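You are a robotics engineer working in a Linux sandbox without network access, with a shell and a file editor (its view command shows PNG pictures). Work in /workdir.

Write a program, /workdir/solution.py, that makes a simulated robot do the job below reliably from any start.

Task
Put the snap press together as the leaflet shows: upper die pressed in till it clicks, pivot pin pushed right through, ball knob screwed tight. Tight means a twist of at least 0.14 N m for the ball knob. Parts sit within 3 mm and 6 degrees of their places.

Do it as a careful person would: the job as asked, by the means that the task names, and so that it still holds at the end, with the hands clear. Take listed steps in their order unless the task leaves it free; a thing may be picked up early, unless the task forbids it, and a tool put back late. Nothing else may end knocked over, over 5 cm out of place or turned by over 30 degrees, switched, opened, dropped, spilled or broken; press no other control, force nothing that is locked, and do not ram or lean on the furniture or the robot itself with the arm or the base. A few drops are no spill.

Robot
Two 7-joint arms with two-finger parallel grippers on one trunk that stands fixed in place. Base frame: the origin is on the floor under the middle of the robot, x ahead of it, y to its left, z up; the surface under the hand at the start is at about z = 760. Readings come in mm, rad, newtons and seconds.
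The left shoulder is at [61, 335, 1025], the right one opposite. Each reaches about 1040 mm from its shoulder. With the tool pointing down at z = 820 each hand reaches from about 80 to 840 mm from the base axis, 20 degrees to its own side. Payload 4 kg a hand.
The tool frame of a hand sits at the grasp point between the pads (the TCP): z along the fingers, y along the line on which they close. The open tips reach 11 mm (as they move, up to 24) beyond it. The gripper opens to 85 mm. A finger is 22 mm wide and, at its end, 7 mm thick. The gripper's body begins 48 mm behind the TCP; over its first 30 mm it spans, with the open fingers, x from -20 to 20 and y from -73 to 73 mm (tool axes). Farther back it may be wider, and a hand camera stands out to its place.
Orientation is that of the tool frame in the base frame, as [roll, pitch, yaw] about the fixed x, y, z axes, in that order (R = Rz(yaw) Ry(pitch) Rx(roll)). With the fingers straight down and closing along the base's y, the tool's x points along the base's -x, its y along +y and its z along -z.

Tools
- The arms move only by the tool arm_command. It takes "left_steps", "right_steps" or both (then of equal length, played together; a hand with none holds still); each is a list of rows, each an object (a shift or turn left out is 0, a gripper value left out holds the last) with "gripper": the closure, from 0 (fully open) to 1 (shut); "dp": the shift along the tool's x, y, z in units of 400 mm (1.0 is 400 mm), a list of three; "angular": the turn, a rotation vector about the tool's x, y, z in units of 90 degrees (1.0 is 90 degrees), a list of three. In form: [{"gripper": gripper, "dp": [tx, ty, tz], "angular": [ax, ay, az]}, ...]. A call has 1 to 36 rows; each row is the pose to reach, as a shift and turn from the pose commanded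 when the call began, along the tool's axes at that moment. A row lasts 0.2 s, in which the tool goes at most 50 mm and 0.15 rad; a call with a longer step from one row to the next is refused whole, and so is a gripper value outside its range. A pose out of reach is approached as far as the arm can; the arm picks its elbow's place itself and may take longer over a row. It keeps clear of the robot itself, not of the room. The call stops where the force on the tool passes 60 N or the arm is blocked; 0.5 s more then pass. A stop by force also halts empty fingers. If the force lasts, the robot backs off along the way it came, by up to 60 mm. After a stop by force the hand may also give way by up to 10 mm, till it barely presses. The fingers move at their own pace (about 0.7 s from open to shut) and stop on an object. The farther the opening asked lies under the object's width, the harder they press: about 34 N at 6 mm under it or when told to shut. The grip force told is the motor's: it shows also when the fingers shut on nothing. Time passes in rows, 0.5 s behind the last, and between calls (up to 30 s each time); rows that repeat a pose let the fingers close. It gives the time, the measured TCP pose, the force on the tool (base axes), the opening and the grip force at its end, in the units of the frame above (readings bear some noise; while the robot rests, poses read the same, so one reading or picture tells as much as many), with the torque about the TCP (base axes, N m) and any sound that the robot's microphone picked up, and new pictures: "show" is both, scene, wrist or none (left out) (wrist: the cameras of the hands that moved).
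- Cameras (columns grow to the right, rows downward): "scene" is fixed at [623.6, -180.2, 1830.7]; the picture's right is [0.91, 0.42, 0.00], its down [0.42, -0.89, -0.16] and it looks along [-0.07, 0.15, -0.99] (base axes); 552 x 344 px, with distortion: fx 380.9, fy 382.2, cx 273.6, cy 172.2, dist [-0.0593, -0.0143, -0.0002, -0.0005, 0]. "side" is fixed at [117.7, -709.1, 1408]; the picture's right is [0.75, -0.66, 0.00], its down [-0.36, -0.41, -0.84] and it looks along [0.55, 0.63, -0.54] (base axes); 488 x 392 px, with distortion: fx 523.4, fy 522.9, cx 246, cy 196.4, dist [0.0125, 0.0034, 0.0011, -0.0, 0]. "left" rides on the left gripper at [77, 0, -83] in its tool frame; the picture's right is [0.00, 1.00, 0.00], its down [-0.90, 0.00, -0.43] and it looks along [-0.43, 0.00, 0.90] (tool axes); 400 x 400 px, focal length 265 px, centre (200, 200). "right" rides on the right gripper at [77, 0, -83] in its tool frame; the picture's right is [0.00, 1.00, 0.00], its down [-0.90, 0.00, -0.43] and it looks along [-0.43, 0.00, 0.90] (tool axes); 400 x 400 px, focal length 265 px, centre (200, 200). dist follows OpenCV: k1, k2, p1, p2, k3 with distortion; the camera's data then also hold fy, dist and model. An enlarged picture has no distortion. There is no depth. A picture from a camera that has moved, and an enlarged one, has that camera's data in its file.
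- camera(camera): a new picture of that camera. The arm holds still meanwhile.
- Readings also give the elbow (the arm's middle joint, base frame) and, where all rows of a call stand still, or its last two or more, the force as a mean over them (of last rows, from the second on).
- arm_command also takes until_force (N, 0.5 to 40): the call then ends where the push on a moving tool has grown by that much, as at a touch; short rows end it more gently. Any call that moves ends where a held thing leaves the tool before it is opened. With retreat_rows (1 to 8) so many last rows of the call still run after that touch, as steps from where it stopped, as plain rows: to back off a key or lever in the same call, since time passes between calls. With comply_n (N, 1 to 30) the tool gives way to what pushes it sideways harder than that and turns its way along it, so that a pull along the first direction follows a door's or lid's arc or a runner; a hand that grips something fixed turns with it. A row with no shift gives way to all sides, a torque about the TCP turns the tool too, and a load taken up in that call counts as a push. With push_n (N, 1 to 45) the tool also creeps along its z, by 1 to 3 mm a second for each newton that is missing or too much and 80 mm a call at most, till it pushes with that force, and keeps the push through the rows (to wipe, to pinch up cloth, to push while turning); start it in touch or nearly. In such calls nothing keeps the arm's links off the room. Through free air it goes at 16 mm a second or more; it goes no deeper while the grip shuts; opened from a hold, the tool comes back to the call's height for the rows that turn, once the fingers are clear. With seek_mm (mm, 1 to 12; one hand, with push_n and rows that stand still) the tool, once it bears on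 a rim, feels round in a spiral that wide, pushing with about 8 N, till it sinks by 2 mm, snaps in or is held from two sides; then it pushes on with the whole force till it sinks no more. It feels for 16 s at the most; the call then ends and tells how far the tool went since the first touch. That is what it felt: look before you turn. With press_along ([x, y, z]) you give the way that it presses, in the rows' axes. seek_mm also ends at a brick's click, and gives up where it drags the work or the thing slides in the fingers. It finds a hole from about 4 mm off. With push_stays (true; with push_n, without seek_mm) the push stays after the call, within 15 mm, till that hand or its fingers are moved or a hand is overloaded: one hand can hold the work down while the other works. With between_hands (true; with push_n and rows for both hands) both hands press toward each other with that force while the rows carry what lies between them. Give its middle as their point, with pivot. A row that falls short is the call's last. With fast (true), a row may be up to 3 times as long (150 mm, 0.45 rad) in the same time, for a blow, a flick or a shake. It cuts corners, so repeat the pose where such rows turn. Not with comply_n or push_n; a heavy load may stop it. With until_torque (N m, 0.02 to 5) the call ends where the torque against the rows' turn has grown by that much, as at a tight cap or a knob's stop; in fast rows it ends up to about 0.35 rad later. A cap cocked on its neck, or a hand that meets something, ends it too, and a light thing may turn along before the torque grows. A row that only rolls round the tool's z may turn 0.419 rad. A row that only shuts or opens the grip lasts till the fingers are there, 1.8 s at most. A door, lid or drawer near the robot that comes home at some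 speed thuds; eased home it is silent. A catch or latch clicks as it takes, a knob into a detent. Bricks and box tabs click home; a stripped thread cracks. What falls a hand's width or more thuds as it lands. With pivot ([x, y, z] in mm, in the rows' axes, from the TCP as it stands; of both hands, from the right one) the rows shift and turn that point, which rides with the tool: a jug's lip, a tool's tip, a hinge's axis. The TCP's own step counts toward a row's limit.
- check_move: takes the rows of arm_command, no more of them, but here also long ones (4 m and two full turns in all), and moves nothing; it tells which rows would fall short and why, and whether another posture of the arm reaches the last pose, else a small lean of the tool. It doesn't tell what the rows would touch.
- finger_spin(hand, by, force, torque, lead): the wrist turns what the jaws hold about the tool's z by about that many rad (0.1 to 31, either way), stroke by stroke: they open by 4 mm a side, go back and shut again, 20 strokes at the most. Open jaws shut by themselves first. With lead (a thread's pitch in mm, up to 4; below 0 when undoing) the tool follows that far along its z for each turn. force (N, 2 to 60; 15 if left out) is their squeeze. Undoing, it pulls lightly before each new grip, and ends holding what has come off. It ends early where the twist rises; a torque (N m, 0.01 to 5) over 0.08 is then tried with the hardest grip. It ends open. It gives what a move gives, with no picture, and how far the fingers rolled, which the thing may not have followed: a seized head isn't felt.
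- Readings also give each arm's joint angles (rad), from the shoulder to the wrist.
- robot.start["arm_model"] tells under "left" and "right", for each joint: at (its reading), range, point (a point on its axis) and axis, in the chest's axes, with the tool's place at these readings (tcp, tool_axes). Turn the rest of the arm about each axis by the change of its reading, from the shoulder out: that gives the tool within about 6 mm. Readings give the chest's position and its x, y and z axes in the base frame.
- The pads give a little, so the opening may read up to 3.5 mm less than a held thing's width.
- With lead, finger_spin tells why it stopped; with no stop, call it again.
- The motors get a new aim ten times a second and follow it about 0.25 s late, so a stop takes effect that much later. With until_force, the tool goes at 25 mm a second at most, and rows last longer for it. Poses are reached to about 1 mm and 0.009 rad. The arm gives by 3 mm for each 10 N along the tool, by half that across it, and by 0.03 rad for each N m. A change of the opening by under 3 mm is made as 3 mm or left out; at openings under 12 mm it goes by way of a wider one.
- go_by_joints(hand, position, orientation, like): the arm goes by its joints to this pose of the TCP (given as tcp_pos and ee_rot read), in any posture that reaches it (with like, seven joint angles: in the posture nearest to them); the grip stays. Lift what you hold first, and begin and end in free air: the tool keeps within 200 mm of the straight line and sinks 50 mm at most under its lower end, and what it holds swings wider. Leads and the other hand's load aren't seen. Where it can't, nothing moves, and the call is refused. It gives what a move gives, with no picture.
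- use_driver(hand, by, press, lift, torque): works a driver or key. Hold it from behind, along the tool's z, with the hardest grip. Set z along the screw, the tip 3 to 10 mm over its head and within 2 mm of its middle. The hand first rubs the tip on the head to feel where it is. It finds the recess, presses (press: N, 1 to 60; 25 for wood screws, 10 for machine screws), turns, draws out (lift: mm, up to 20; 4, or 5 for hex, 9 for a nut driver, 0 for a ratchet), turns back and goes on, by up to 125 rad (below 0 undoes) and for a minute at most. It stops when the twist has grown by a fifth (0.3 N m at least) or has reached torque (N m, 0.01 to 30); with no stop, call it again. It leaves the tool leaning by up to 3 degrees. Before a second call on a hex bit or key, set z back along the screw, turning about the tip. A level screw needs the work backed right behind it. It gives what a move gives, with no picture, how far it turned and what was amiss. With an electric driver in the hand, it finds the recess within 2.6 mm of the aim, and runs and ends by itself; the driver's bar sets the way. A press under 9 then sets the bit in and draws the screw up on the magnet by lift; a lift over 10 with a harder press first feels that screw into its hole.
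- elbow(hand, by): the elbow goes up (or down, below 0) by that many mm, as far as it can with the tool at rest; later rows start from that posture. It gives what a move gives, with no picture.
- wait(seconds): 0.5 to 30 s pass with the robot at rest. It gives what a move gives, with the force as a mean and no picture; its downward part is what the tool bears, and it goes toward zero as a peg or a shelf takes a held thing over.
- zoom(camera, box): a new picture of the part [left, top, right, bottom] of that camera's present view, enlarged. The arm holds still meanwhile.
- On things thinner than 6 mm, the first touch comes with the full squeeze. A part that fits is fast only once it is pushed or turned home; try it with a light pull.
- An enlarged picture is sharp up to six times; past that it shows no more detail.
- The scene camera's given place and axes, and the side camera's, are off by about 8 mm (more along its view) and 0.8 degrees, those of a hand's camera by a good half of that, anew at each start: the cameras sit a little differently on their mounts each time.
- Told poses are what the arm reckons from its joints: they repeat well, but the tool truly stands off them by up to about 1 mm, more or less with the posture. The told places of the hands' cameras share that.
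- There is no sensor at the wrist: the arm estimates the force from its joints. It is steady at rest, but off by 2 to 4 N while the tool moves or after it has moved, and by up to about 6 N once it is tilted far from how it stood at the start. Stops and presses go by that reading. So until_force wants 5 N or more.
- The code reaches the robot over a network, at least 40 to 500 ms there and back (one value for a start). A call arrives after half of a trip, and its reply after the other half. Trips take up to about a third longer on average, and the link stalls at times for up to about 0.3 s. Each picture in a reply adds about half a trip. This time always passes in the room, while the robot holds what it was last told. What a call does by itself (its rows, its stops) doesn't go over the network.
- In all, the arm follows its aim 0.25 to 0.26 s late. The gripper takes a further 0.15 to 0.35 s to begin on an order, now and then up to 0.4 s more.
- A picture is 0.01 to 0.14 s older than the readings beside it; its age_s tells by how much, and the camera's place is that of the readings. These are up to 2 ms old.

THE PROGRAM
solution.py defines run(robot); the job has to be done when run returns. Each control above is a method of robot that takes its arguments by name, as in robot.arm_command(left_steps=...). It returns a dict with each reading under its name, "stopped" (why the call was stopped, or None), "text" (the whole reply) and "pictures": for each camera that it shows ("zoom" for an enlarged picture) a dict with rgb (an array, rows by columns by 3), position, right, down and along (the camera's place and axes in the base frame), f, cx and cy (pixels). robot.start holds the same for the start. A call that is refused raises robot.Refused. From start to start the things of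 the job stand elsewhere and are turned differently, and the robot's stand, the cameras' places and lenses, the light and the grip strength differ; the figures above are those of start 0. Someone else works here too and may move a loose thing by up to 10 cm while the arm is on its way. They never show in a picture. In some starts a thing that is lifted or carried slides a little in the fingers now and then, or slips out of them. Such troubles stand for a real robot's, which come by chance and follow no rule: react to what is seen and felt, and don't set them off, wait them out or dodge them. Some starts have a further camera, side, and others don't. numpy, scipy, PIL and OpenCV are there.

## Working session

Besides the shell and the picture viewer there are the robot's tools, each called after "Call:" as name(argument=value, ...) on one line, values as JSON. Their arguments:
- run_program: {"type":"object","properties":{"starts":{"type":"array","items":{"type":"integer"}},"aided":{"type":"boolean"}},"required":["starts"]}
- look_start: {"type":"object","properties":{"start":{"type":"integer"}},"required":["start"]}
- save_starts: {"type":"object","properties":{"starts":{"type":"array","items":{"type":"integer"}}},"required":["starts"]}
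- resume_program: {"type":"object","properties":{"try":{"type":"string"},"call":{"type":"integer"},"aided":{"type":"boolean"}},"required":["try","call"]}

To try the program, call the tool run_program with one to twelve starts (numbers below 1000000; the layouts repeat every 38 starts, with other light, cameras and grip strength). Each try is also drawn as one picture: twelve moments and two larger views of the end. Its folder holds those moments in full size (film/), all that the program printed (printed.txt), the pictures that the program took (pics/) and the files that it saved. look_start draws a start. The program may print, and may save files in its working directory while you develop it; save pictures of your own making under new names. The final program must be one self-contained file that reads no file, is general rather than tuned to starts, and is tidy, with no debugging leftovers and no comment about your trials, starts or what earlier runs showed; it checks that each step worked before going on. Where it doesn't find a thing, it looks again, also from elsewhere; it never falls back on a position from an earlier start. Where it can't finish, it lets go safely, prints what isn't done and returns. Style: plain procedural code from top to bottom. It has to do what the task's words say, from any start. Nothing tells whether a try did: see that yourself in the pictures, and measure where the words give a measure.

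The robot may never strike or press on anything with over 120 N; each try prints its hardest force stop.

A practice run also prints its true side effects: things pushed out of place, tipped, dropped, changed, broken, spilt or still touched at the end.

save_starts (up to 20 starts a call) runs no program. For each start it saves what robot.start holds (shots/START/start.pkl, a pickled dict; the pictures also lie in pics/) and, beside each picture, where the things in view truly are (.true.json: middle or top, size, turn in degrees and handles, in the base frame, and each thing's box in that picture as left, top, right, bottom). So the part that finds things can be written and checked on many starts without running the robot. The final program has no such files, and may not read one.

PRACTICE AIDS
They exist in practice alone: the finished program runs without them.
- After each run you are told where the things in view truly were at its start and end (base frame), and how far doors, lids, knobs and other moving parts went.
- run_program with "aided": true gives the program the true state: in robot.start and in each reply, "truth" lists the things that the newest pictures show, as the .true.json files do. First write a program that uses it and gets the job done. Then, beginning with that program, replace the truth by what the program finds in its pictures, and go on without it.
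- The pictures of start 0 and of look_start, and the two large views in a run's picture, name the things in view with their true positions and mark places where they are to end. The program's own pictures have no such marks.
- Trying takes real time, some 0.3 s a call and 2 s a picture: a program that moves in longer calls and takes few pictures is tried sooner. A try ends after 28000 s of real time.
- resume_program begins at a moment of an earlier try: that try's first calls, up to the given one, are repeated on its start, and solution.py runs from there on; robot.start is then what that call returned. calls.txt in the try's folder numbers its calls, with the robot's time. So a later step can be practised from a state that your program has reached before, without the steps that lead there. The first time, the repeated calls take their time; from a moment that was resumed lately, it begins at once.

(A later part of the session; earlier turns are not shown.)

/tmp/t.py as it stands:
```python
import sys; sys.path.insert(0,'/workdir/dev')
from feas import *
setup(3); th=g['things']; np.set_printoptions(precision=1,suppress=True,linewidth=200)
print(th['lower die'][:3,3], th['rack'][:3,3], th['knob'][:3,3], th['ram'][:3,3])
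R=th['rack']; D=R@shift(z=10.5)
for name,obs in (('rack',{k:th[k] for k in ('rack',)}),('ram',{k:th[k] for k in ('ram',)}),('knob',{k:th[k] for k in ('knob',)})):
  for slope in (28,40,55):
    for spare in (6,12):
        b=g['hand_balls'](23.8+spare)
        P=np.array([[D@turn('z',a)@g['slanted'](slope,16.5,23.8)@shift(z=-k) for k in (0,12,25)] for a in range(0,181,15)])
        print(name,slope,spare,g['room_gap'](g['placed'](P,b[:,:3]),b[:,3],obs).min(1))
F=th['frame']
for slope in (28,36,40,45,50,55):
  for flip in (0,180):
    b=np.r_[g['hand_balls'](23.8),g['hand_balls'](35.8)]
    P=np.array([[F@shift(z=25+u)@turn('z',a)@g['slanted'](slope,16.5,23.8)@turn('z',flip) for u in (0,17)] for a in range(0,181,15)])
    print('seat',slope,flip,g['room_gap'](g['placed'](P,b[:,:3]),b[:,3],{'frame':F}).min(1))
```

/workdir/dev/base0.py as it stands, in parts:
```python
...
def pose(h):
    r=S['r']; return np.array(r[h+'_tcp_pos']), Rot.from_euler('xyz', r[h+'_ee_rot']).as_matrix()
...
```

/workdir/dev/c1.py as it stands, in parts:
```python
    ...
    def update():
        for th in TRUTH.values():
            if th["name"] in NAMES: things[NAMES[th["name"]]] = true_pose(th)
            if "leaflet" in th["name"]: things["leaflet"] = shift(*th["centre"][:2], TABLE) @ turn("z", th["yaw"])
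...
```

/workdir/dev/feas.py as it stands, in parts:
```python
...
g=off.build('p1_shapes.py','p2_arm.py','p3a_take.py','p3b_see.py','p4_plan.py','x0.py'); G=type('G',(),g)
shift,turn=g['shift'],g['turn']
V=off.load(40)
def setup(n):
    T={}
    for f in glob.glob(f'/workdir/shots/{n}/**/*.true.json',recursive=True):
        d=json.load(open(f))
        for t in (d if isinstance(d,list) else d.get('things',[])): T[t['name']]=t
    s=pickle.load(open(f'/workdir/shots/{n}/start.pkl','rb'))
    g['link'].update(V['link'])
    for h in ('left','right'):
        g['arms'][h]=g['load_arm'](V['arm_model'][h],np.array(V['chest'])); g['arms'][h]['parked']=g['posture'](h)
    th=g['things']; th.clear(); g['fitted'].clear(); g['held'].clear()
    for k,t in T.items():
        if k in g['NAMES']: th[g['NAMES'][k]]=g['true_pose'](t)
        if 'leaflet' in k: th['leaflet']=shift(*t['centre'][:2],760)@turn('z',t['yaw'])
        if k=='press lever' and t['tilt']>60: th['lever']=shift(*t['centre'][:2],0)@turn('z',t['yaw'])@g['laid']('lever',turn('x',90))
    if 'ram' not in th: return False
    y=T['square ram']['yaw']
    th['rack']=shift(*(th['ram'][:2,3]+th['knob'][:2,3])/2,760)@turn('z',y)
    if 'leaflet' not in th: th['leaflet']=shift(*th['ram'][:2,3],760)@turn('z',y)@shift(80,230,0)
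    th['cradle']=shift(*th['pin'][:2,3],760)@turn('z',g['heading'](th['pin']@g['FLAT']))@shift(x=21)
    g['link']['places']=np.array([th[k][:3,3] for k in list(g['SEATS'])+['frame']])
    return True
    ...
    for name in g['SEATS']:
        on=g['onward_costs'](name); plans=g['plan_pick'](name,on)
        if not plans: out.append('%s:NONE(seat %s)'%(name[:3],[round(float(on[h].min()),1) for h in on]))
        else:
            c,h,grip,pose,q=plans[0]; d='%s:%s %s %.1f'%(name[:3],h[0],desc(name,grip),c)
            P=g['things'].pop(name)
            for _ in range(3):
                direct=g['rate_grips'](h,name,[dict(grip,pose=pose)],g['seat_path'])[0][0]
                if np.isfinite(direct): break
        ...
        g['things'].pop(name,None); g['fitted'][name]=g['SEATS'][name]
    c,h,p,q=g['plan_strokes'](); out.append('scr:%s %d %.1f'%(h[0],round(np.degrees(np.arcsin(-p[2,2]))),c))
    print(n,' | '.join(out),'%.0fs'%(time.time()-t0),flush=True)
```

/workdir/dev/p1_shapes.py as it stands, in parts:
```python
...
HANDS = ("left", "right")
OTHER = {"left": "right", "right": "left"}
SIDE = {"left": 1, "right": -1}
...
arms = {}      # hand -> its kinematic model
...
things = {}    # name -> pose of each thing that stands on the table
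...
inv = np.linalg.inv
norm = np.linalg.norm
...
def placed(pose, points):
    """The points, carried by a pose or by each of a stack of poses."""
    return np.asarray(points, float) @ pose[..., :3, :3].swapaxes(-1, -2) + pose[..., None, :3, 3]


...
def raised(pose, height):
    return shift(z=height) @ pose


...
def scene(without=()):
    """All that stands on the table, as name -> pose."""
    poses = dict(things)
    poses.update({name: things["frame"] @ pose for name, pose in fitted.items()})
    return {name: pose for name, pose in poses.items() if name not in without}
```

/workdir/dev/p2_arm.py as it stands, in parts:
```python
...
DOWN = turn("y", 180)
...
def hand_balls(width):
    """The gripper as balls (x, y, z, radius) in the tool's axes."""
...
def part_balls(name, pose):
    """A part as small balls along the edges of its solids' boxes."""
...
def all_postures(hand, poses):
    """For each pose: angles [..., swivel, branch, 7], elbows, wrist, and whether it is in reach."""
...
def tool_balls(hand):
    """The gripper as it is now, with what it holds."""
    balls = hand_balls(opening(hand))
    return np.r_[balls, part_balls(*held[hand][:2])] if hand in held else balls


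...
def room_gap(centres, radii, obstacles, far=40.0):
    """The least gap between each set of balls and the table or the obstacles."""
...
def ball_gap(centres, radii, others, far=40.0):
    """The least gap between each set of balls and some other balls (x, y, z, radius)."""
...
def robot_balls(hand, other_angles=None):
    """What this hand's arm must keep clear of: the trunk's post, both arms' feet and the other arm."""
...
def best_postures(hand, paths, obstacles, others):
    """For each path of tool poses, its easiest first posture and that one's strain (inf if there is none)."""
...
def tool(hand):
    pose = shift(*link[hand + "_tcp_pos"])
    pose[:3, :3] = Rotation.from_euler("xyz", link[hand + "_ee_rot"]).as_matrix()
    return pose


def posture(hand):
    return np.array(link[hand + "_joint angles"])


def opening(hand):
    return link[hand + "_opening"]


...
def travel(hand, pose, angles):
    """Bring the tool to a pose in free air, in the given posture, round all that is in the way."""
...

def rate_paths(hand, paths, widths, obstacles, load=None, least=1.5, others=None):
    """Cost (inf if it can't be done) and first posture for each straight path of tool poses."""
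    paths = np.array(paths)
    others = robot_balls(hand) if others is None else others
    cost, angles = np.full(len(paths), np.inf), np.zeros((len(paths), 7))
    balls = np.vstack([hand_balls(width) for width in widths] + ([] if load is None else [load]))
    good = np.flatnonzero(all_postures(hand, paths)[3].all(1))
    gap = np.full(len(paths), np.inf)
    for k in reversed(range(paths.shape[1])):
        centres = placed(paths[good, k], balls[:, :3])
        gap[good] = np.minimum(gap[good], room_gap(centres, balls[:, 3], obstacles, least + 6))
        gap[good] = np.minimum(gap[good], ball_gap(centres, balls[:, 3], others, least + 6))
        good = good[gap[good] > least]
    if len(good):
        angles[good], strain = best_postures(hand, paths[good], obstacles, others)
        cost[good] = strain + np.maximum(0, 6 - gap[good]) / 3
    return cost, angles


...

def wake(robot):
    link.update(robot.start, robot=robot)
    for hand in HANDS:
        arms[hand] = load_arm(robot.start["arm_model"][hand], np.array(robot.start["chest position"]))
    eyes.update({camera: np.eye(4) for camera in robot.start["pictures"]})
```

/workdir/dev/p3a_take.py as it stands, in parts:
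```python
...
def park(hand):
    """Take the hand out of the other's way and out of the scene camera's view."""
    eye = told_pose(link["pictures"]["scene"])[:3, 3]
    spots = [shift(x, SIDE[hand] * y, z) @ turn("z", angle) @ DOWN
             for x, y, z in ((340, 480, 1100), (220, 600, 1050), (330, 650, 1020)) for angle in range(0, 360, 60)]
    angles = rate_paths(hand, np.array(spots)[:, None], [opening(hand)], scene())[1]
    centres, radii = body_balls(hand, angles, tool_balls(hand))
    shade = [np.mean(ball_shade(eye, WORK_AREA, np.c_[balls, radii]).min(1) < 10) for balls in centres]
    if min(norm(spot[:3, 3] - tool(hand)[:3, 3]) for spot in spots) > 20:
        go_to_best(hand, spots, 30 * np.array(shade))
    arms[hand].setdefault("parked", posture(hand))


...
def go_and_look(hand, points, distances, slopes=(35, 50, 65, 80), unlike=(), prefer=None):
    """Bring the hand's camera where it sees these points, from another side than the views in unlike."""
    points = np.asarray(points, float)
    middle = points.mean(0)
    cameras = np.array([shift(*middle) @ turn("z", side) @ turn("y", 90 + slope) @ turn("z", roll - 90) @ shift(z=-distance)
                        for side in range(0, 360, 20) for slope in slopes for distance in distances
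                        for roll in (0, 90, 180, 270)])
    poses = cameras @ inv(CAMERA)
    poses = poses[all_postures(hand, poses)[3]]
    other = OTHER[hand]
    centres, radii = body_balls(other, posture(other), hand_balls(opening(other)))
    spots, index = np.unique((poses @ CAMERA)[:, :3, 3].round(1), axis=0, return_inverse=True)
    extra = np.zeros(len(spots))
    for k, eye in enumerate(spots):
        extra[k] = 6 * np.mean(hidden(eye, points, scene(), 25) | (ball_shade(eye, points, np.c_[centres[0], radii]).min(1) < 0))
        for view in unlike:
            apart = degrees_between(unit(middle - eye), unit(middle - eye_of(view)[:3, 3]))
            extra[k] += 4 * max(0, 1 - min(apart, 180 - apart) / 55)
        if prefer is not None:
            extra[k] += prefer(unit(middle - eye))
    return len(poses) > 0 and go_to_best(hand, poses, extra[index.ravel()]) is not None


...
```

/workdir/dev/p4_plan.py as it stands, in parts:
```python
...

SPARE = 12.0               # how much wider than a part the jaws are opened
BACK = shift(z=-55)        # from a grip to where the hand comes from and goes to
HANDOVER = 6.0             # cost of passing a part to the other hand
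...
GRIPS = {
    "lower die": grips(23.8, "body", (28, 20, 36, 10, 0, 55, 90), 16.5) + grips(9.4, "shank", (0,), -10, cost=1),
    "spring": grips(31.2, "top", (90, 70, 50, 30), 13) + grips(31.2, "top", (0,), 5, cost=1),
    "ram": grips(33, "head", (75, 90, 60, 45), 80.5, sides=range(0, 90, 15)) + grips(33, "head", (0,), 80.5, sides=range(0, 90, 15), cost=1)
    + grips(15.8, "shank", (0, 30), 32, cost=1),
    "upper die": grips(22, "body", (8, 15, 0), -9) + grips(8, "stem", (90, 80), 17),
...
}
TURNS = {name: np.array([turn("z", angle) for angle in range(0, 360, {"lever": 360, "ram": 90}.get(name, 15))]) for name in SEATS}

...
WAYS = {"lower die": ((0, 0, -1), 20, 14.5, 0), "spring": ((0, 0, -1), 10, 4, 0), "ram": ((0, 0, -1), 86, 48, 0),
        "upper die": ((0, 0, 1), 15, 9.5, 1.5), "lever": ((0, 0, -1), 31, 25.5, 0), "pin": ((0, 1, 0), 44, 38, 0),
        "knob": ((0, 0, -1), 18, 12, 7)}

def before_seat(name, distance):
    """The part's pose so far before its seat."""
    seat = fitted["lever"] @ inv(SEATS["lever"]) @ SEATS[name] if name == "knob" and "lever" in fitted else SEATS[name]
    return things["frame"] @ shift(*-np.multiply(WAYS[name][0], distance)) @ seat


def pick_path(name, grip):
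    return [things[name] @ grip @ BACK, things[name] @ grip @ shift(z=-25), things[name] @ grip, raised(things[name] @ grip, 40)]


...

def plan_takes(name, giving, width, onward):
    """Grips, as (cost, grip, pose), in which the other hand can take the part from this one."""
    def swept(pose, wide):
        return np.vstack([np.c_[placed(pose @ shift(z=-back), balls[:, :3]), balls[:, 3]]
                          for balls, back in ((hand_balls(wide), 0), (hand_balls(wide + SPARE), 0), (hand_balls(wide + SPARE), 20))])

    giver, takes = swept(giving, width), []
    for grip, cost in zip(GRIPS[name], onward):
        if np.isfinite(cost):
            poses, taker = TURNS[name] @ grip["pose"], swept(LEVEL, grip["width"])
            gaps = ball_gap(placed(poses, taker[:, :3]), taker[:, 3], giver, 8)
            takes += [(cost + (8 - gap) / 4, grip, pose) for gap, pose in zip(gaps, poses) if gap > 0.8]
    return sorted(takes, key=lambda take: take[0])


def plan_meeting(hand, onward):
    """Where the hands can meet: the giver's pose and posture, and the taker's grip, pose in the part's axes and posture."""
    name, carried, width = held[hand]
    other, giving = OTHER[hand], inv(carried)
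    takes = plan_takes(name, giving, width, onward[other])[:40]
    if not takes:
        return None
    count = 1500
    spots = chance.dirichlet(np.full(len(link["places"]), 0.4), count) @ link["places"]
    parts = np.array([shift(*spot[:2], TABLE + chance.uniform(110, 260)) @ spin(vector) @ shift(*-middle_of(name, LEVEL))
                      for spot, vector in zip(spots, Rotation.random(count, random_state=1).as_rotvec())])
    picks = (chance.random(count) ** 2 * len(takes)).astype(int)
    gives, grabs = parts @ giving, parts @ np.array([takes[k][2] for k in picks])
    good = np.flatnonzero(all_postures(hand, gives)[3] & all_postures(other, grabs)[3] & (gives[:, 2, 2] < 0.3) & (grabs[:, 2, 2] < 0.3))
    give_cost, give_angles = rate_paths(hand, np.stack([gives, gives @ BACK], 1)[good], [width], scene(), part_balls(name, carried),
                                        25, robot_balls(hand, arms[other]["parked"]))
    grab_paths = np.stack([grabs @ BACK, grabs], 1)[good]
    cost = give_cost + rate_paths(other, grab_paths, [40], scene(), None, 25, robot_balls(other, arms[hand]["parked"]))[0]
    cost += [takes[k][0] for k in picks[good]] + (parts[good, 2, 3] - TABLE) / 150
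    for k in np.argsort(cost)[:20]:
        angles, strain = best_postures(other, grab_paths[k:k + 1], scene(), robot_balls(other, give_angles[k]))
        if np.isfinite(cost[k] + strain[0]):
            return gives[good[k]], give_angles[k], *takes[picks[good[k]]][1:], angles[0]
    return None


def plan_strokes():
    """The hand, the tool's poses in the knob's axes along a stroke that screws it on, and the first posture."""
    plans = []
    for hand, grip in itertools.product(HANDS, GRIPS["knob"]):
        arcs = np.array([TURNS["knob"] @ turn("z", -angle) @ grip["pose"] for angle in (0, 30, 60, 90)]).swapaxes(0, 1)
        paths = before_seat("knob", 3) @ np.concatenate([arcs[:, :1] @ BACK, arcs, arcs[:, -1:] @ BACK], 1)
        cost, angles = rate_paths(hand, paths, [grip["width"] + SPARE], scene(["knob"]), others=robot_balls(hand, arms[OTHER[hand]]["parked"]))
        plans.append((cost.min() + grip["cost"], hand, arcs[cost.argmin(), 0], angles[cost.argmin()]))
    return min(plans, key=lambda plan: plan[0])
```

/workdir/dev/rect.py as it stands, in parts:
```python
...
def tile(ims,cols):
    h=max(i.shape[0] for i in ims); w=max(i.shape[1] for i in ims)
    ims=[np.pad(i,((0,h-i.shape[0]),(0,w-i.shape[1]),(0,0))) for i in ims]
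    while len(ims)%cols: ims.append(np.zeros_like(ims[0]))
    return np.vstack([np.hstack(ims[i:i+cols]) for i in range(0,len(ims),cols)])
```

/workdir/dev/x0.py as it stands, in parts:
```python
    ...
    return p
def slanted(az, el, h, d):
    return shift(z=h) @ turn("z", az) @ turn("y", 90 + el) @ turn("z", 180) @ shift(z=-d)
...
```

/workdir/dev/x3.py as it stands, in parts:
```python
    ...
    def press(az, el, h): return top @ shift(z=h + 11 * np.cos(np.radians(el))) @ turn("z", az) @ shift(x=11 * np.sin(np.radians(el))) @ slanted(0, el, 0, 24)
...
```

```bash
cd /workdir && python3 - <<'E'
s=open('dev/x0.py').read()
a=s.index('def slanted('); open('dev/x0_old.py','w').write(s); open('dev/x0.py','w').write(s[:a])
E
python3 /tmp/t.py;  (OMP_NUM_THREADS=1 python3 dev/feas.py 0 1 2 3 4 5 6 7 8 9 > /tmp/f1.txt 2>&1 & OMP_NUM_THREADS=1 python3 dev/feas.py 10 12 13 14 15 16 17 18 19 > /tmp/f2.txt 2>&1; wait); cat /tmp/f1.txt /tmp/f2.txt | cut -d'|' -f1
```

```text
[751. 199. 771.] [751. 199. 760.] [754. 154. 786.] [748. 244. 766.]
rack 28 6 [2.4 2.4 2.4 2.4 2.4 2.4 2.4 2.4 2.4 2.4 2.4 2.4 2.4]
rack 28 12 [2.7 2.7 2.7 2.7 2.7 2.7 2.7 2.7 2.7 2.7 2.7 2.7 2.7]
rack 40 6 [2.7 2.7 2.7 2.7 2.7 2.7 2.7 2.7 2.7 2.7 2.7 2.7 2.7]
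rack 40 12 [3.1 3.1 3.1 3.1 3.1 3.1 3.1 3.1 3.1 3.1 3.1 3.1 3.1]
rack 55 6 [2.7 2.7 2.7 2.7 2.7 2.7 2.7 2.7 2.7 2.7 2.7 2.7 2.7]
rack 55 12 [3.2 3.2 3.2 3.2 3.2 3.2 3.2 3.2 3.2 3.2 3.2 3.2 3.2]
ram 28 6 [ -6.6  -7.1 -14.6 -13.8  -6.5   5.2   8.6  10.5  13.7  16.6  19.5  23.3  27.9]
ram 28 12 [ -6.6  -4.7 -13.5 -14.3  -7.6   2.4   5.6   7.7  12.1  14.8  18.4  23.4  28.5]
ram 40 6 [-17.6 -14.1 -14.1 -11.6 -11.6   0.1   8.6  10.3  13.4  15.9  18.6  22.4  26.9]
ram 40 12 [-17.6 -13.8 -14.4 -12.1 -11.8  -0.2   5.6   7.5  11.5  14.1  17.5  22.5  27.8]
ram 55 6 [-11.8 -13.9 -14.  -15.4 -15.4  -8.5   1.3  10.1  12.9  15.3  17.9  21.6  26.1]
ram 55 12 [-11.8 -12.8 -12.3 -15.2 -15.8  -8.9   0.9   7.3  10.5  13.4  16.7  21.7  27.1]
knob 28 6 [ 22.2  17.1  12.3   8.2   5.4   2.4  -0.8  -2.7  -7.7 -15.2 -17.8 -11.5  -1.4]
knob 28 12 [ 23.9  18.2  12.5   7.4   3.5   0.5  -3.5  -5.7  -9.  -14.8 -17.2  -9.2   1.3]
knob 40 6 [ 21.3  16.2  11.3   7.3   4.8   2.1  -0.9  -2.5  -5.8 -10.   -9.8  -5.1   3. ]
knob 40 12 [23.  17.1 11.5  6.4  2.8  0.  -3.8 -5.5 -6.7 -9.6 -9.4 -3.4  5.3]
knob 55 6 [20.6 15.4 10.6  6.8  4.6  1.6 -1.  -2.  -2.2 -2.6 -0.6  3.5 10. ]
knob 55 12 [22.1 16.2 10.6  5.7  2.4 -0.6 -3.9 -4.9 -4.  -2.9 -0.2  5.  12.1]
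seat 28 0 [  3.2   3.2   3.2   3.2   3.2   3.2   3.2   3.2  -7.1 -20.6 -19.1 -35.2 -37.8]
seat 28 180 [  3.2   3.2   3.2   3.2   3.2   3.2   3.2   3.2  -7.1 -20.6 -19.1 -35.2 -37.8]
seat 36 0 [  3.4   3.4   3.4   3.4   3.4   3.4   3.4   2.3 -11.  -23.8 -22.  -37.  -37.8]
seat 36 180 [  3.4   3.4   3.4   3.4   3.4   3.4   3.4   2.3 -11.  -23.8 -22.  -37.  -37.8]
seat 40 0 [  3.4   3.4   3.4   3.4   3.4   3.4   3.4   0.1 -13.3 -26.1 -23.9 -37.4 -42.8]
seat 40 180 [  3.4   3.4   3.4   3.4   3.4   3.4   3.4   0.1 -13.3 -26.1 -23.9 -37.4 -42.8]
seat 45 0 [  2.    2.2   3.4   3.4   3.4   2.2   2.   -2.  -16.3 -29.3 -29.1 -35.8 -51. ]
seat 45 180 [  2.    2.2   3.4   3.4   3.4   2.2   2.   -2.  -16.3 -29.3 -26.4 -35.8 -51. ]
seat 50 0 [ -0.6  -1.1   1.    2.7   1.   -1.1  -0.6  -4.5 -19.7 -29.8 -29.2 -34.  -57.8]
seat 50 180 [ -0.6  -1.1   1.    2.7   1.   -1.1  -0.6  -4.5 -19.7 -29.8 -29.2 -34.  -57.8]
seat 55 0 [ -4.6  -4.1  -1.3   0.3  -1.3  -4.1  -4.6  -8.5 -23.3 -25.3 -32.1 -36.  -57.8]
seat 55 180 [ -4.6  -4.1  -1.3  -0.2  -1.3  -4.1  -4.6  -8.5 -23.3 -25.3 -32.1 -36.  -57.8]
0 low:r body/28 1.0 
1 low:l body/55 17.2 >r shank/0f >l body/28 
2 low:l body/55 17.1 >r shank/0f >l body/36 
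3 low:l body/90 19.8 >r shank/0 >l body/28f 
4 low:r body/55f 17.9 >l shank/0 >r body/28 
5 low:r body/55f 17.1 >l shank/0f >r body/28 
6 low:l body/55 17.1 >r shank/0f >l body/28 
7 low:r body/55f 17.2 >l shank/0 >r body/28f 
8 low:l body/55 17.8 >r shank/0 >l body/28 
9 low:l body/55 17.6 >r shank/0 >l body/28 
10 low:l body/90 17.9 >r shank/0 >l body/28 
12 low:r body/55 17.1 >l shank/0 >r body/28 
13 low:r body/55 18.7 >l shank/0f >r body/28 
14 low:l body/55 17.1 >r shank/0 >l body/28 
15 low:l body/55 17.4 >r shank/0f >l body/28 
16 low:l body/55 17.1 >r shank/0 >l body/28 
17 low:l body/28 1.0 
18 low:r body/55f 17.1 >l shank/0 >r body/28f 
19 low:r body/28 1.0 
```

```bash
cd /workdir && python3 - <<'E'
p='dev/p4_plan.py'; s=open(p).read()
s=s.replace('SPARE = 12.0  ','SPARE = 8.5   ').replace('{"lever": 360, "ram": 90}','{"lever": 360, "ram": 90, "lower die": 4}')
s=s.replace('(28, 20, 36, 10, 0, 55, 90), 16.5)','(28, 36, 20, 44, 0, 60, 90), 16.5)')
s=s.replace('''    takes = plan_takes(name, giving, width, onward[other])[:40]
    if not takes:
        return None
''','''    takes = plan_takes(name, giving, width, onward[other])
    if not takes:
        return None
''')
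open(p,'w').write(s)
p='dev/feas.py'; s=open(p).read()
s=s.replace("    if 'ram' not in th","        if k=='press lever' and 0<t['tilt']<60: th['lever']=g['raised'](th['lever'],8)\n    if 'ram' not in th")
open(p,'w').write(s)
E
(OMP_NUM_THREADS=1 python3 dev/feas.py 0 1 2 3 4 5 6 7 8 9 > /tmp/f1.txt 2>&1 & OMP_NUM_THREADS=1 python3 dev/feas.py 10 12 13 14 15 16 17 18 19 > /tmp/f2.txt 2>&1; wait); cat /tmp/f1.txt /tmp/f2.txt | cut -d'|' -f1,5,6,8; grep -h "grip\|opening" runs/01*/printed.txt | cut -c1-100 | head -20
```

```text
0 low:r body/28 1.0 | lev:r -95/70 0.7 | pin:r head/0 3.0 | scr:r 75 0.5 4s
1 low:l body/44 4.7 | lev:l -95/70 0.5 | pin:l head/30f 2.3 | scr:l 90 0.3 6s
2 low:l body/44 3.7 | lev:l -95/70f 0.5 | pin:l head/0 2.9 | scr:r 75 0.5 4s
3 low:l body/60 17.4 >r shank/0 >l body/28f | lev:r -95/70f 0.5 | pin:l head/30 2.3 | scr:l 75 0.5 7s
4 low:r body/44f 6.2 | lev:l -55/0 8.8 >r -95/70 | pin:l head/30 2.3 | scr:l 75 0.5 5s
5 low:r body/44 4.9 | lev:r -55/0 3.5 | pin:l head/30f 2.3 | scr:r 60 1.0 3s
6 low:r body/44 3.8 | lev:r -95/90 0.6 | pin:l head/30 2.3 | scr:r 75 0.5 3s
7 low:r body/44 4.0 | lev:l -95/70 0.5 | pin:l head/30f 2.3 | scr:l 75 0.5 4s
8 low:l body/60 17.1 >r shank/0 >l body/28 | lev:r -95/70 0.6 | pin:l head/30 2.3 | scr:l 60 0.8 5s
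9 low:l body/60 17.1 >r shank/0f >l body/28f | lev:r -95/50 0.9 | pin:l head/30f 2.3 | scr:r 45 1.5 4s
10 low:l body/60 17.1 >r shank/0 >l body/36 | lev:l -95/50 0.9 | pin:l head/30f 15.7 >r shaft/0f >l head/0f | scr:r 75 0.5 6s
12 low:r body/60 17.1 >l shank/0 >r body/28 | lev:r -95/70 0.5 | pin:r head/30 2.5 | scr:r 75 0.5 7s
13 low:r body/44 5.8 | lev:l -55/0 8.8 >r -95/70f | pin:r head/30 2.5 | scr:r 60 0.8 5s
14 low:l body/60 17.1 >r shank/0 >l body/28f | lev:r -95/50f 2.3 | pin:r head/0 2.8 | scr:r 90 0.3 8s
15 low:r body/60f 17.1 >l shank/0 >r body/28f | lev:r -95/90 7.3 >l -55/0 | pin:r head/30f 2.3 | scr:l 90 0.5 7s
16 low:l body/60 17.1 >r shank/0f >l body/28f | lev:r -95/70f 0.5 | pin:r head/0 2.8 | scr:r 75 0.5 4s
17 low:l body/28 1.0 | lev:r -95/70 0.5 | pin:r head/30 2.4 | scr:r 90 0.3 4s
18 low:r body/44 3.4 | lev:l -55/0 8.7 >r -95/70 | pin:l head/30f 2.3 | scr:l 90 0.4 5s
19 low:r body/28 1.0 | lev:l -95/70 0.5 | pin:l head/0 2.8 | scr:l 90 0.3 6s
   grip lower die 24.0 34.0 [-0.3  0.9 -2.6]
   grip lower die 23.6 34.2 [-2.6  0.8 -3.4]
   grip spring 0.0 24.1 [-1.1  0.2  0. ]
   grip ram 32.8 33.7 [-0.3  1.6 -1. ]
   grip lower die 23.6 33.8 [-2.   0.9 -2.3]
   grip spring 30.4 34.1 [-0.3 -0.8  0. ]
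   grip ram 32.8 33.8 [ 0.8 -1.4 -0.9]
['arm_model', 'chest axes', 'chest position', 'left_ee_rot', 'left_elbow', 'left_finger_force', 'lef
   grip upper die 8.0 33.8 [-0.5  0.9 -0.1]
   grip lever 12.0 34.2 [-0.3  0.1 -1. ]
   grip pin 17.6 33.5 [-0.4 -0.4 -2.1]
   grip pin 17.6 33.4 [-0.3  0.4  0.3]
   grip knob 35.6 33.0 [-2.4  1.1 -2.7]
```

```bash
cd /workdir && python3 - <<'E'
p='dev/p2_arm.py'; s=open(p).read()
a=s.index('def rate_paths('); b=s.index('def wake(')
s=s[:a]+'''def rate_paths(hand, paths, bodies, obstacles, least, others):
    """Cost (inf if it can't be done) and first posture for each path of tool poses; bodies has the tool's balls at each pose."""
    cost, angles = np.full(len(paths), np.inf), np.zeros((len(paths), 7))
    good = np.flatnonzero(all_postures(hand, paths)[3].all(1))
    gap = np.full(len(paths), np.inf)
    for k, balls in enumerate(bodies):
        centres = placed(paths[good, k], balls[:, :3])
        gap[good] = np.minimum(gap[good], room_gap(centres, balls[:, 3], obstacles, least + 6))
        gap[good] = np.minimum(gap[good], ball_gap(centres, balls[:, 3], others, least + 6))
        good = good[gap[good] > least]
    if len(good):
        angles[good], strain = best_postures(hand, paths[good], obstacles, others)
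        cost[good] = strain + np.maximum(0, least + 5 - gap[good]) / 3
    return cost, angles


def go_to_best(hand, poses, extra):
    """Travel to the easiest of these poses; gives whether it got to one."""
    cost, angles = rate_paths(hand, poses[:, None], [tool_balls(hand)], scene(), 18, robot_balls(hand))
    cost = cost + extra + 0.1 * abs(angles - posture(hand)).sum(1)
    return any(travel(hand, poses[best], angles[best]) for best in np.argsort(cost)[:3] if np.isfinite(cost[best]))


'''+s[b:]
open(p,'w').write(s)
p='dev/p3a_take.py'; s=open(p).read()
s=s.replace('''    spots = [shift(x, SIDE[hand] * y, z) @ turn("z", angle) @ DOWN
             for x, y, z in ((340, 480, 1100), (220, 600, 1050), (330, 650, 1020)) for angle in range(0, 360, 60)]
    angles = rate_paths(hand, np.array(spots)[:, None], [opening(hand)], scene())[1]
''','''    spots = np.array([shift(x, SIDE[hand] * y, z) @ turn("z", angle) @ DOWN
                      for x, y, z in ((340, 480, 1100), (220, 600, 1050), (330, 650, 1020)) for angle in range(0, 360, 60)])
    angles = best_postures(hand, spots[:, None], scene(), robot_balls(hand))[0]
''')
s=s.replace("min(norm(spot[:3, 3] - tool(hand)[:3, 3]) for spot in spots) > 20","norm(spots[:, :3, 3] - tool(hand)[:3, 3], axis=1).min() > 20")
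s=s.replace("go_to_best(hand, poses, extra[index.ravel()]) is not None","go_to_best(hand, poses, extra[index.ravel()])")
open(p,'w').write(s)

p='dev/p4_plan.py'; s=open(p).read()
a=s.index('def pick_path('); b=s.index('def plan_takes(')
s=s[:a]+'''def jaw_states(name, grip):
    """The tool's balls with open jaws, with shut ones, and with the part between them."""
    shut = hand_balls(grip["width"])
    return hand_balls(grip["width"] + SPARE), shut, np.r_[shut, part_balls(name, inv(grip["pose"]))]


def easiest(hand, grip, steps, obstacles):
    """Of the paths in steps, given as (poses, balls), the easiest one's cost, poses and first posture."""
    paths = np.stack([poses for poses, _ in steps], 1)
    cost, angles = rate_paths(hand, paths, [balls for _, balls in steps], obstacles, 0.5, robot_balls(hand, arms[OTHER[hand]]["parked"]))
    return cost.min() + grip["cost"], paths[cost.argmin()], angles[cost.argmin()]


def plan_pick(hand, name, grip):
    """In along the fingers to the grip (the third pose), up out of its holder, and on upward or backward."""
    wide, shut, loaded = jaw_states(name, grip)
    at = np.tile(things[name] @ TURNS[name] @ grip["pose"], (2, 1, 1))
    lifted, upward = raised(at, LIFTS.get(name, 12)), (np.arange(len(at)) < len(at) / 2)[:, None, None]
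    steps = [(at @ BACK, wide), (at @ shift(z=-25), wide), (at, np.r_[wide, shut]), (lifted, shut)]
    steps += [(np.where(upward, raised(lifted, way), lifted @ shift(z=-way)), loaded) for way in (20, 40, 60)]
    return easiest(hand, grip, steps, scene([name]))


def plan_seat(hand, name, grip):
    """In along the fingers to where the part is measured (the third pose), on to its seat, and back along the fingers."""
    wide, shut, loaded = jaw_states(name, grip)
    _, wait, rim, end = WAYS[name]
    ready, entering, seated = (before_seat(name, distance) @ TURNS[name] @ grip["pose"] for distance in (wait, (rim + end) / 2, end))
    steps = [(ready @ BACK, loaded), (ready @ shift(z=-25), shut), (ready, shut), (entering, shut),
             (seated, np.r_[wide, shut]), (seated @ BACK, wide)]
    return easiest(hand, grip, steps, scene([name]))


def plan_strokes(hand, grip):
    """In along the fingers to the knob on its stud (the second pose), and a quarter turn round with it."""
    wide = jaw_states("knob", grip)[0]
    arc = [before_seat("knob", 3) @ TURNS["knob"] @ turn("z", -angle) @ grip["pose"] for angle in (0, 30, 60, 90)]
    return easiest(hand, grip, [(poses, wide) for poses in (arc[0] @ BACK, *arc, arc[-1] @ BACK)], scene(["knob"]))


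def onward_costs(name):
    """For each hand and grip, what it costs to get the part from there into the press."""
    costs = {hand: np.array([plan_seat(hand, name, grip)[0] for grip in GRIPS[name]]) for hand in HANDS}
    passing = np.array([[HANDOVER + a["cost"] if a["zone"] != b["zone"] else np.inf for b in GRIPS[name]] for a in GRIPS[name]])
    for hand in HANDS * 2:
        costs[hand] = np.minimum(costs[hand], (passing + costs[OTHER[hand]]).min(1))
    return costs


def plan_fetch(name, onward):
    """The ways to pick the part up that lead on into the press, best first, as (cost, hand, grip, path, posture)."""
    plans = []
    for hand in HANDS:
        for grip, rest in zip(GRIPS[name], onward[hand]):
            if np.isfinite(rest):
                cost, path, angles = plan_pick(hand, name, grip)
                plans.append((cost + rest, hand, grip, path, angles))
    return sorted((plan for plan in plans if np.isfinite(plan[0])), key=lambda plan: plan[0])


'''+s[b:]
s=s[:s.index('\n\ndef plan_strokes():')]
s=s.replace('''    give_cost, give_angles = rate_paths(hand, np.stack([gives, gives @ BACK], 1)[good], [width], scene(), part_balls(name, carried),
                                        25, robot_balls(hand, arms[other]["parked"]))''','''    give_cost, give_angles = rate_paths(hand, np.stack([gives, gives @ BACK], 1)[good], [tool_balls(hand)] * 2, scene(), 25,
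                                        robot_balls(hand, arms[other]["parked"]))''')
s=s.replace('rate_paths(other, grab_paths, [40], scene(), None, 25,','rate_paths(other, grab_paths, [hand_balls(40)] * 2, scene(), 25,')
s=s.replace('''

def before_seat(''','''LIFTS = {"lower die": 19, "ram": 25, "knob": 18}


def before_seat(''')
open(p,'w').write(s)
p='dev/feas.py'; s=open(p).read()
s=s.replace("g['plan_pick'](name,on)","g['plan_fetch'](name,on)").replace("c,h,grip,pose,q=plans[0];","c,h,grip,path,q=plans[0]; pose=np.linalg.inv(g['things'][name])@path[2];")
s=s.replace("g['rate_grips'](h,name,[dict(grip,pose=pose)],g['seat_path'])[0][0]","g['plan_seat'](h,name,dict(grip,pose=pose))[0]")
s=s.replace("c,h,p,q=g['plan_strokes']();","c,p,q,h=min(((*g['plan_strokes'](h,k),h) for h in ('left','right') for k in g['GRIPS']['knob']),key=lambda x:x[0]); p=p[1];")
s=s.replace("g['link'].update(V['link'])","g['link'].update(V['link'],left_opening=30,right_opening=30)")
open(p,'w').write(s)
E
(OMP_NUM_THREADS=1 python3 dev/feas.py 0 1 2 3 4 5 6 7 8 9 > /tmp/f1.txt 2>&1 & OMP_NUM_THREADS=1 python3 dev/feas.py 10 12 13 14 15 16 17 18 19 > /tmp/f2.txt 2>&1; wait); cat /tmp/f1.txt /tmp/f2.txt | cut -d'|' -f1,3,5,6,8
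```

```text
0 low:r body/28 0.8 | ram:r head/60f 1.1 | lev:r -95/70f 0.7 | pin:r head/0 2.6 | scr:r 75 0.5 11s
1 low:r body/28 2.5 | ram:l head/75f 0.4 | lev:l -95/70 0.5 | pin:l head/30f 2.0 | scr:l 90 0.3 13s
2 low:l body/20 3.2 | ram:l head/75 0.4 | lev:l -95/70f 0.5 | pin:l head/0 2.6 | scr:r 75 0.5 11s
3 low:l body/60 17.1 >r shank/0 >l body/28f | ram:l head/75f 0.4 | lev:r -95/70f 0.5 | pin:l head/30 2.0 | scr:l 75 0.5 13s
4 low:r body/20 2.7 | ram:l head/60f 1.1 | lev:l -55/0 8.6 >r -95/70 | pin:l head/30 2.0 | scr:l 75 0.5 11s
5 low:l body/20 3.5 | ram:l head/60 1.1 | lev:r -55/0 3.1 | pin:l head/30f 2.0 | scr:r 60 1.0 10s
6 low:r body/20 3.0 | ram:r head/60 1.1 | lev:r -95/90 0.6 | pin:l head/30 2.0 | scr:r 75 0.5 11s
7 low:r body/20 2.9 | ram:l head/75 0.7 | lev:l -95/70 0.5 | pin:l head/30f 2.0 | scr:l 75 0.5 11s
8 low:r body/20 2.8 | ram:l head/75 0.4 | lev:r -95/70 0.6 | pin:r head/30 2.0 | scr:l 60 0.8 11s
9 low:l body/20 2.8 | ram:l head/60 1.1 | lev:r -95/50 0.9 | pin:l head/30f 2.0 | scr:r 45 1.5 9s
10 low:l body/20 3.7 | ram:l head/60 1.1 | lev:l -95/50 0.9 | pin:l head/30 15.4 >r shaft/0 >l head/0f | scr:r 75 0.5 11s
12 low:r body/20 2.7 | ram:r head/75 0.5 | lev:r -95/70 0.5 | pin:r head/30 2.1 | scr:r 75 0.5 12s
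13 low:l body/20 3.1 | ram:l head/60 1.1 | lev:l -55/0 8.7 >r -95/70f | pin:r head/30 2.1 | scr:r 60 0.8 11s
14 low:r body/20 3.2 | ram:l head/75 0.8 | lev:r -95/50f 2.3 | pin:r head/0 2.5 | scr:r 90 0.3 12s
15 low:r body/20 2.8 | ram:l head/75 0.4 | lev:r -95/90 7.3 >l -55/0 | pin:r head/30 2.0 | scr:l 90 0.5 13s
16 low:l body/20 3.6 | ram:l head/60 1.1 | lev:r -95/70 0.5 | pin:r head/0 2.5 | scr:r 75 0.5 11s
17 low:l body/28 0.8 | ram:l head/60 1.1 | lev:r -95/70 0.5 | pin:r head/30 2.1 | scr:r 90 0.3 11s
18 low:r body/20 2.8 | ram:l head/75 0.4 | lev:l -55/0 8.7 >r -95/70 | pin:l head/30 2.0 | scr:l 90 0.4 12s
19 low:r body/28 0.8 | ram:l head/75f 0.4 | lev:l -95/70 0.5 | pin:l head/0 2.5 | scr:l 90 0.3 13s
```

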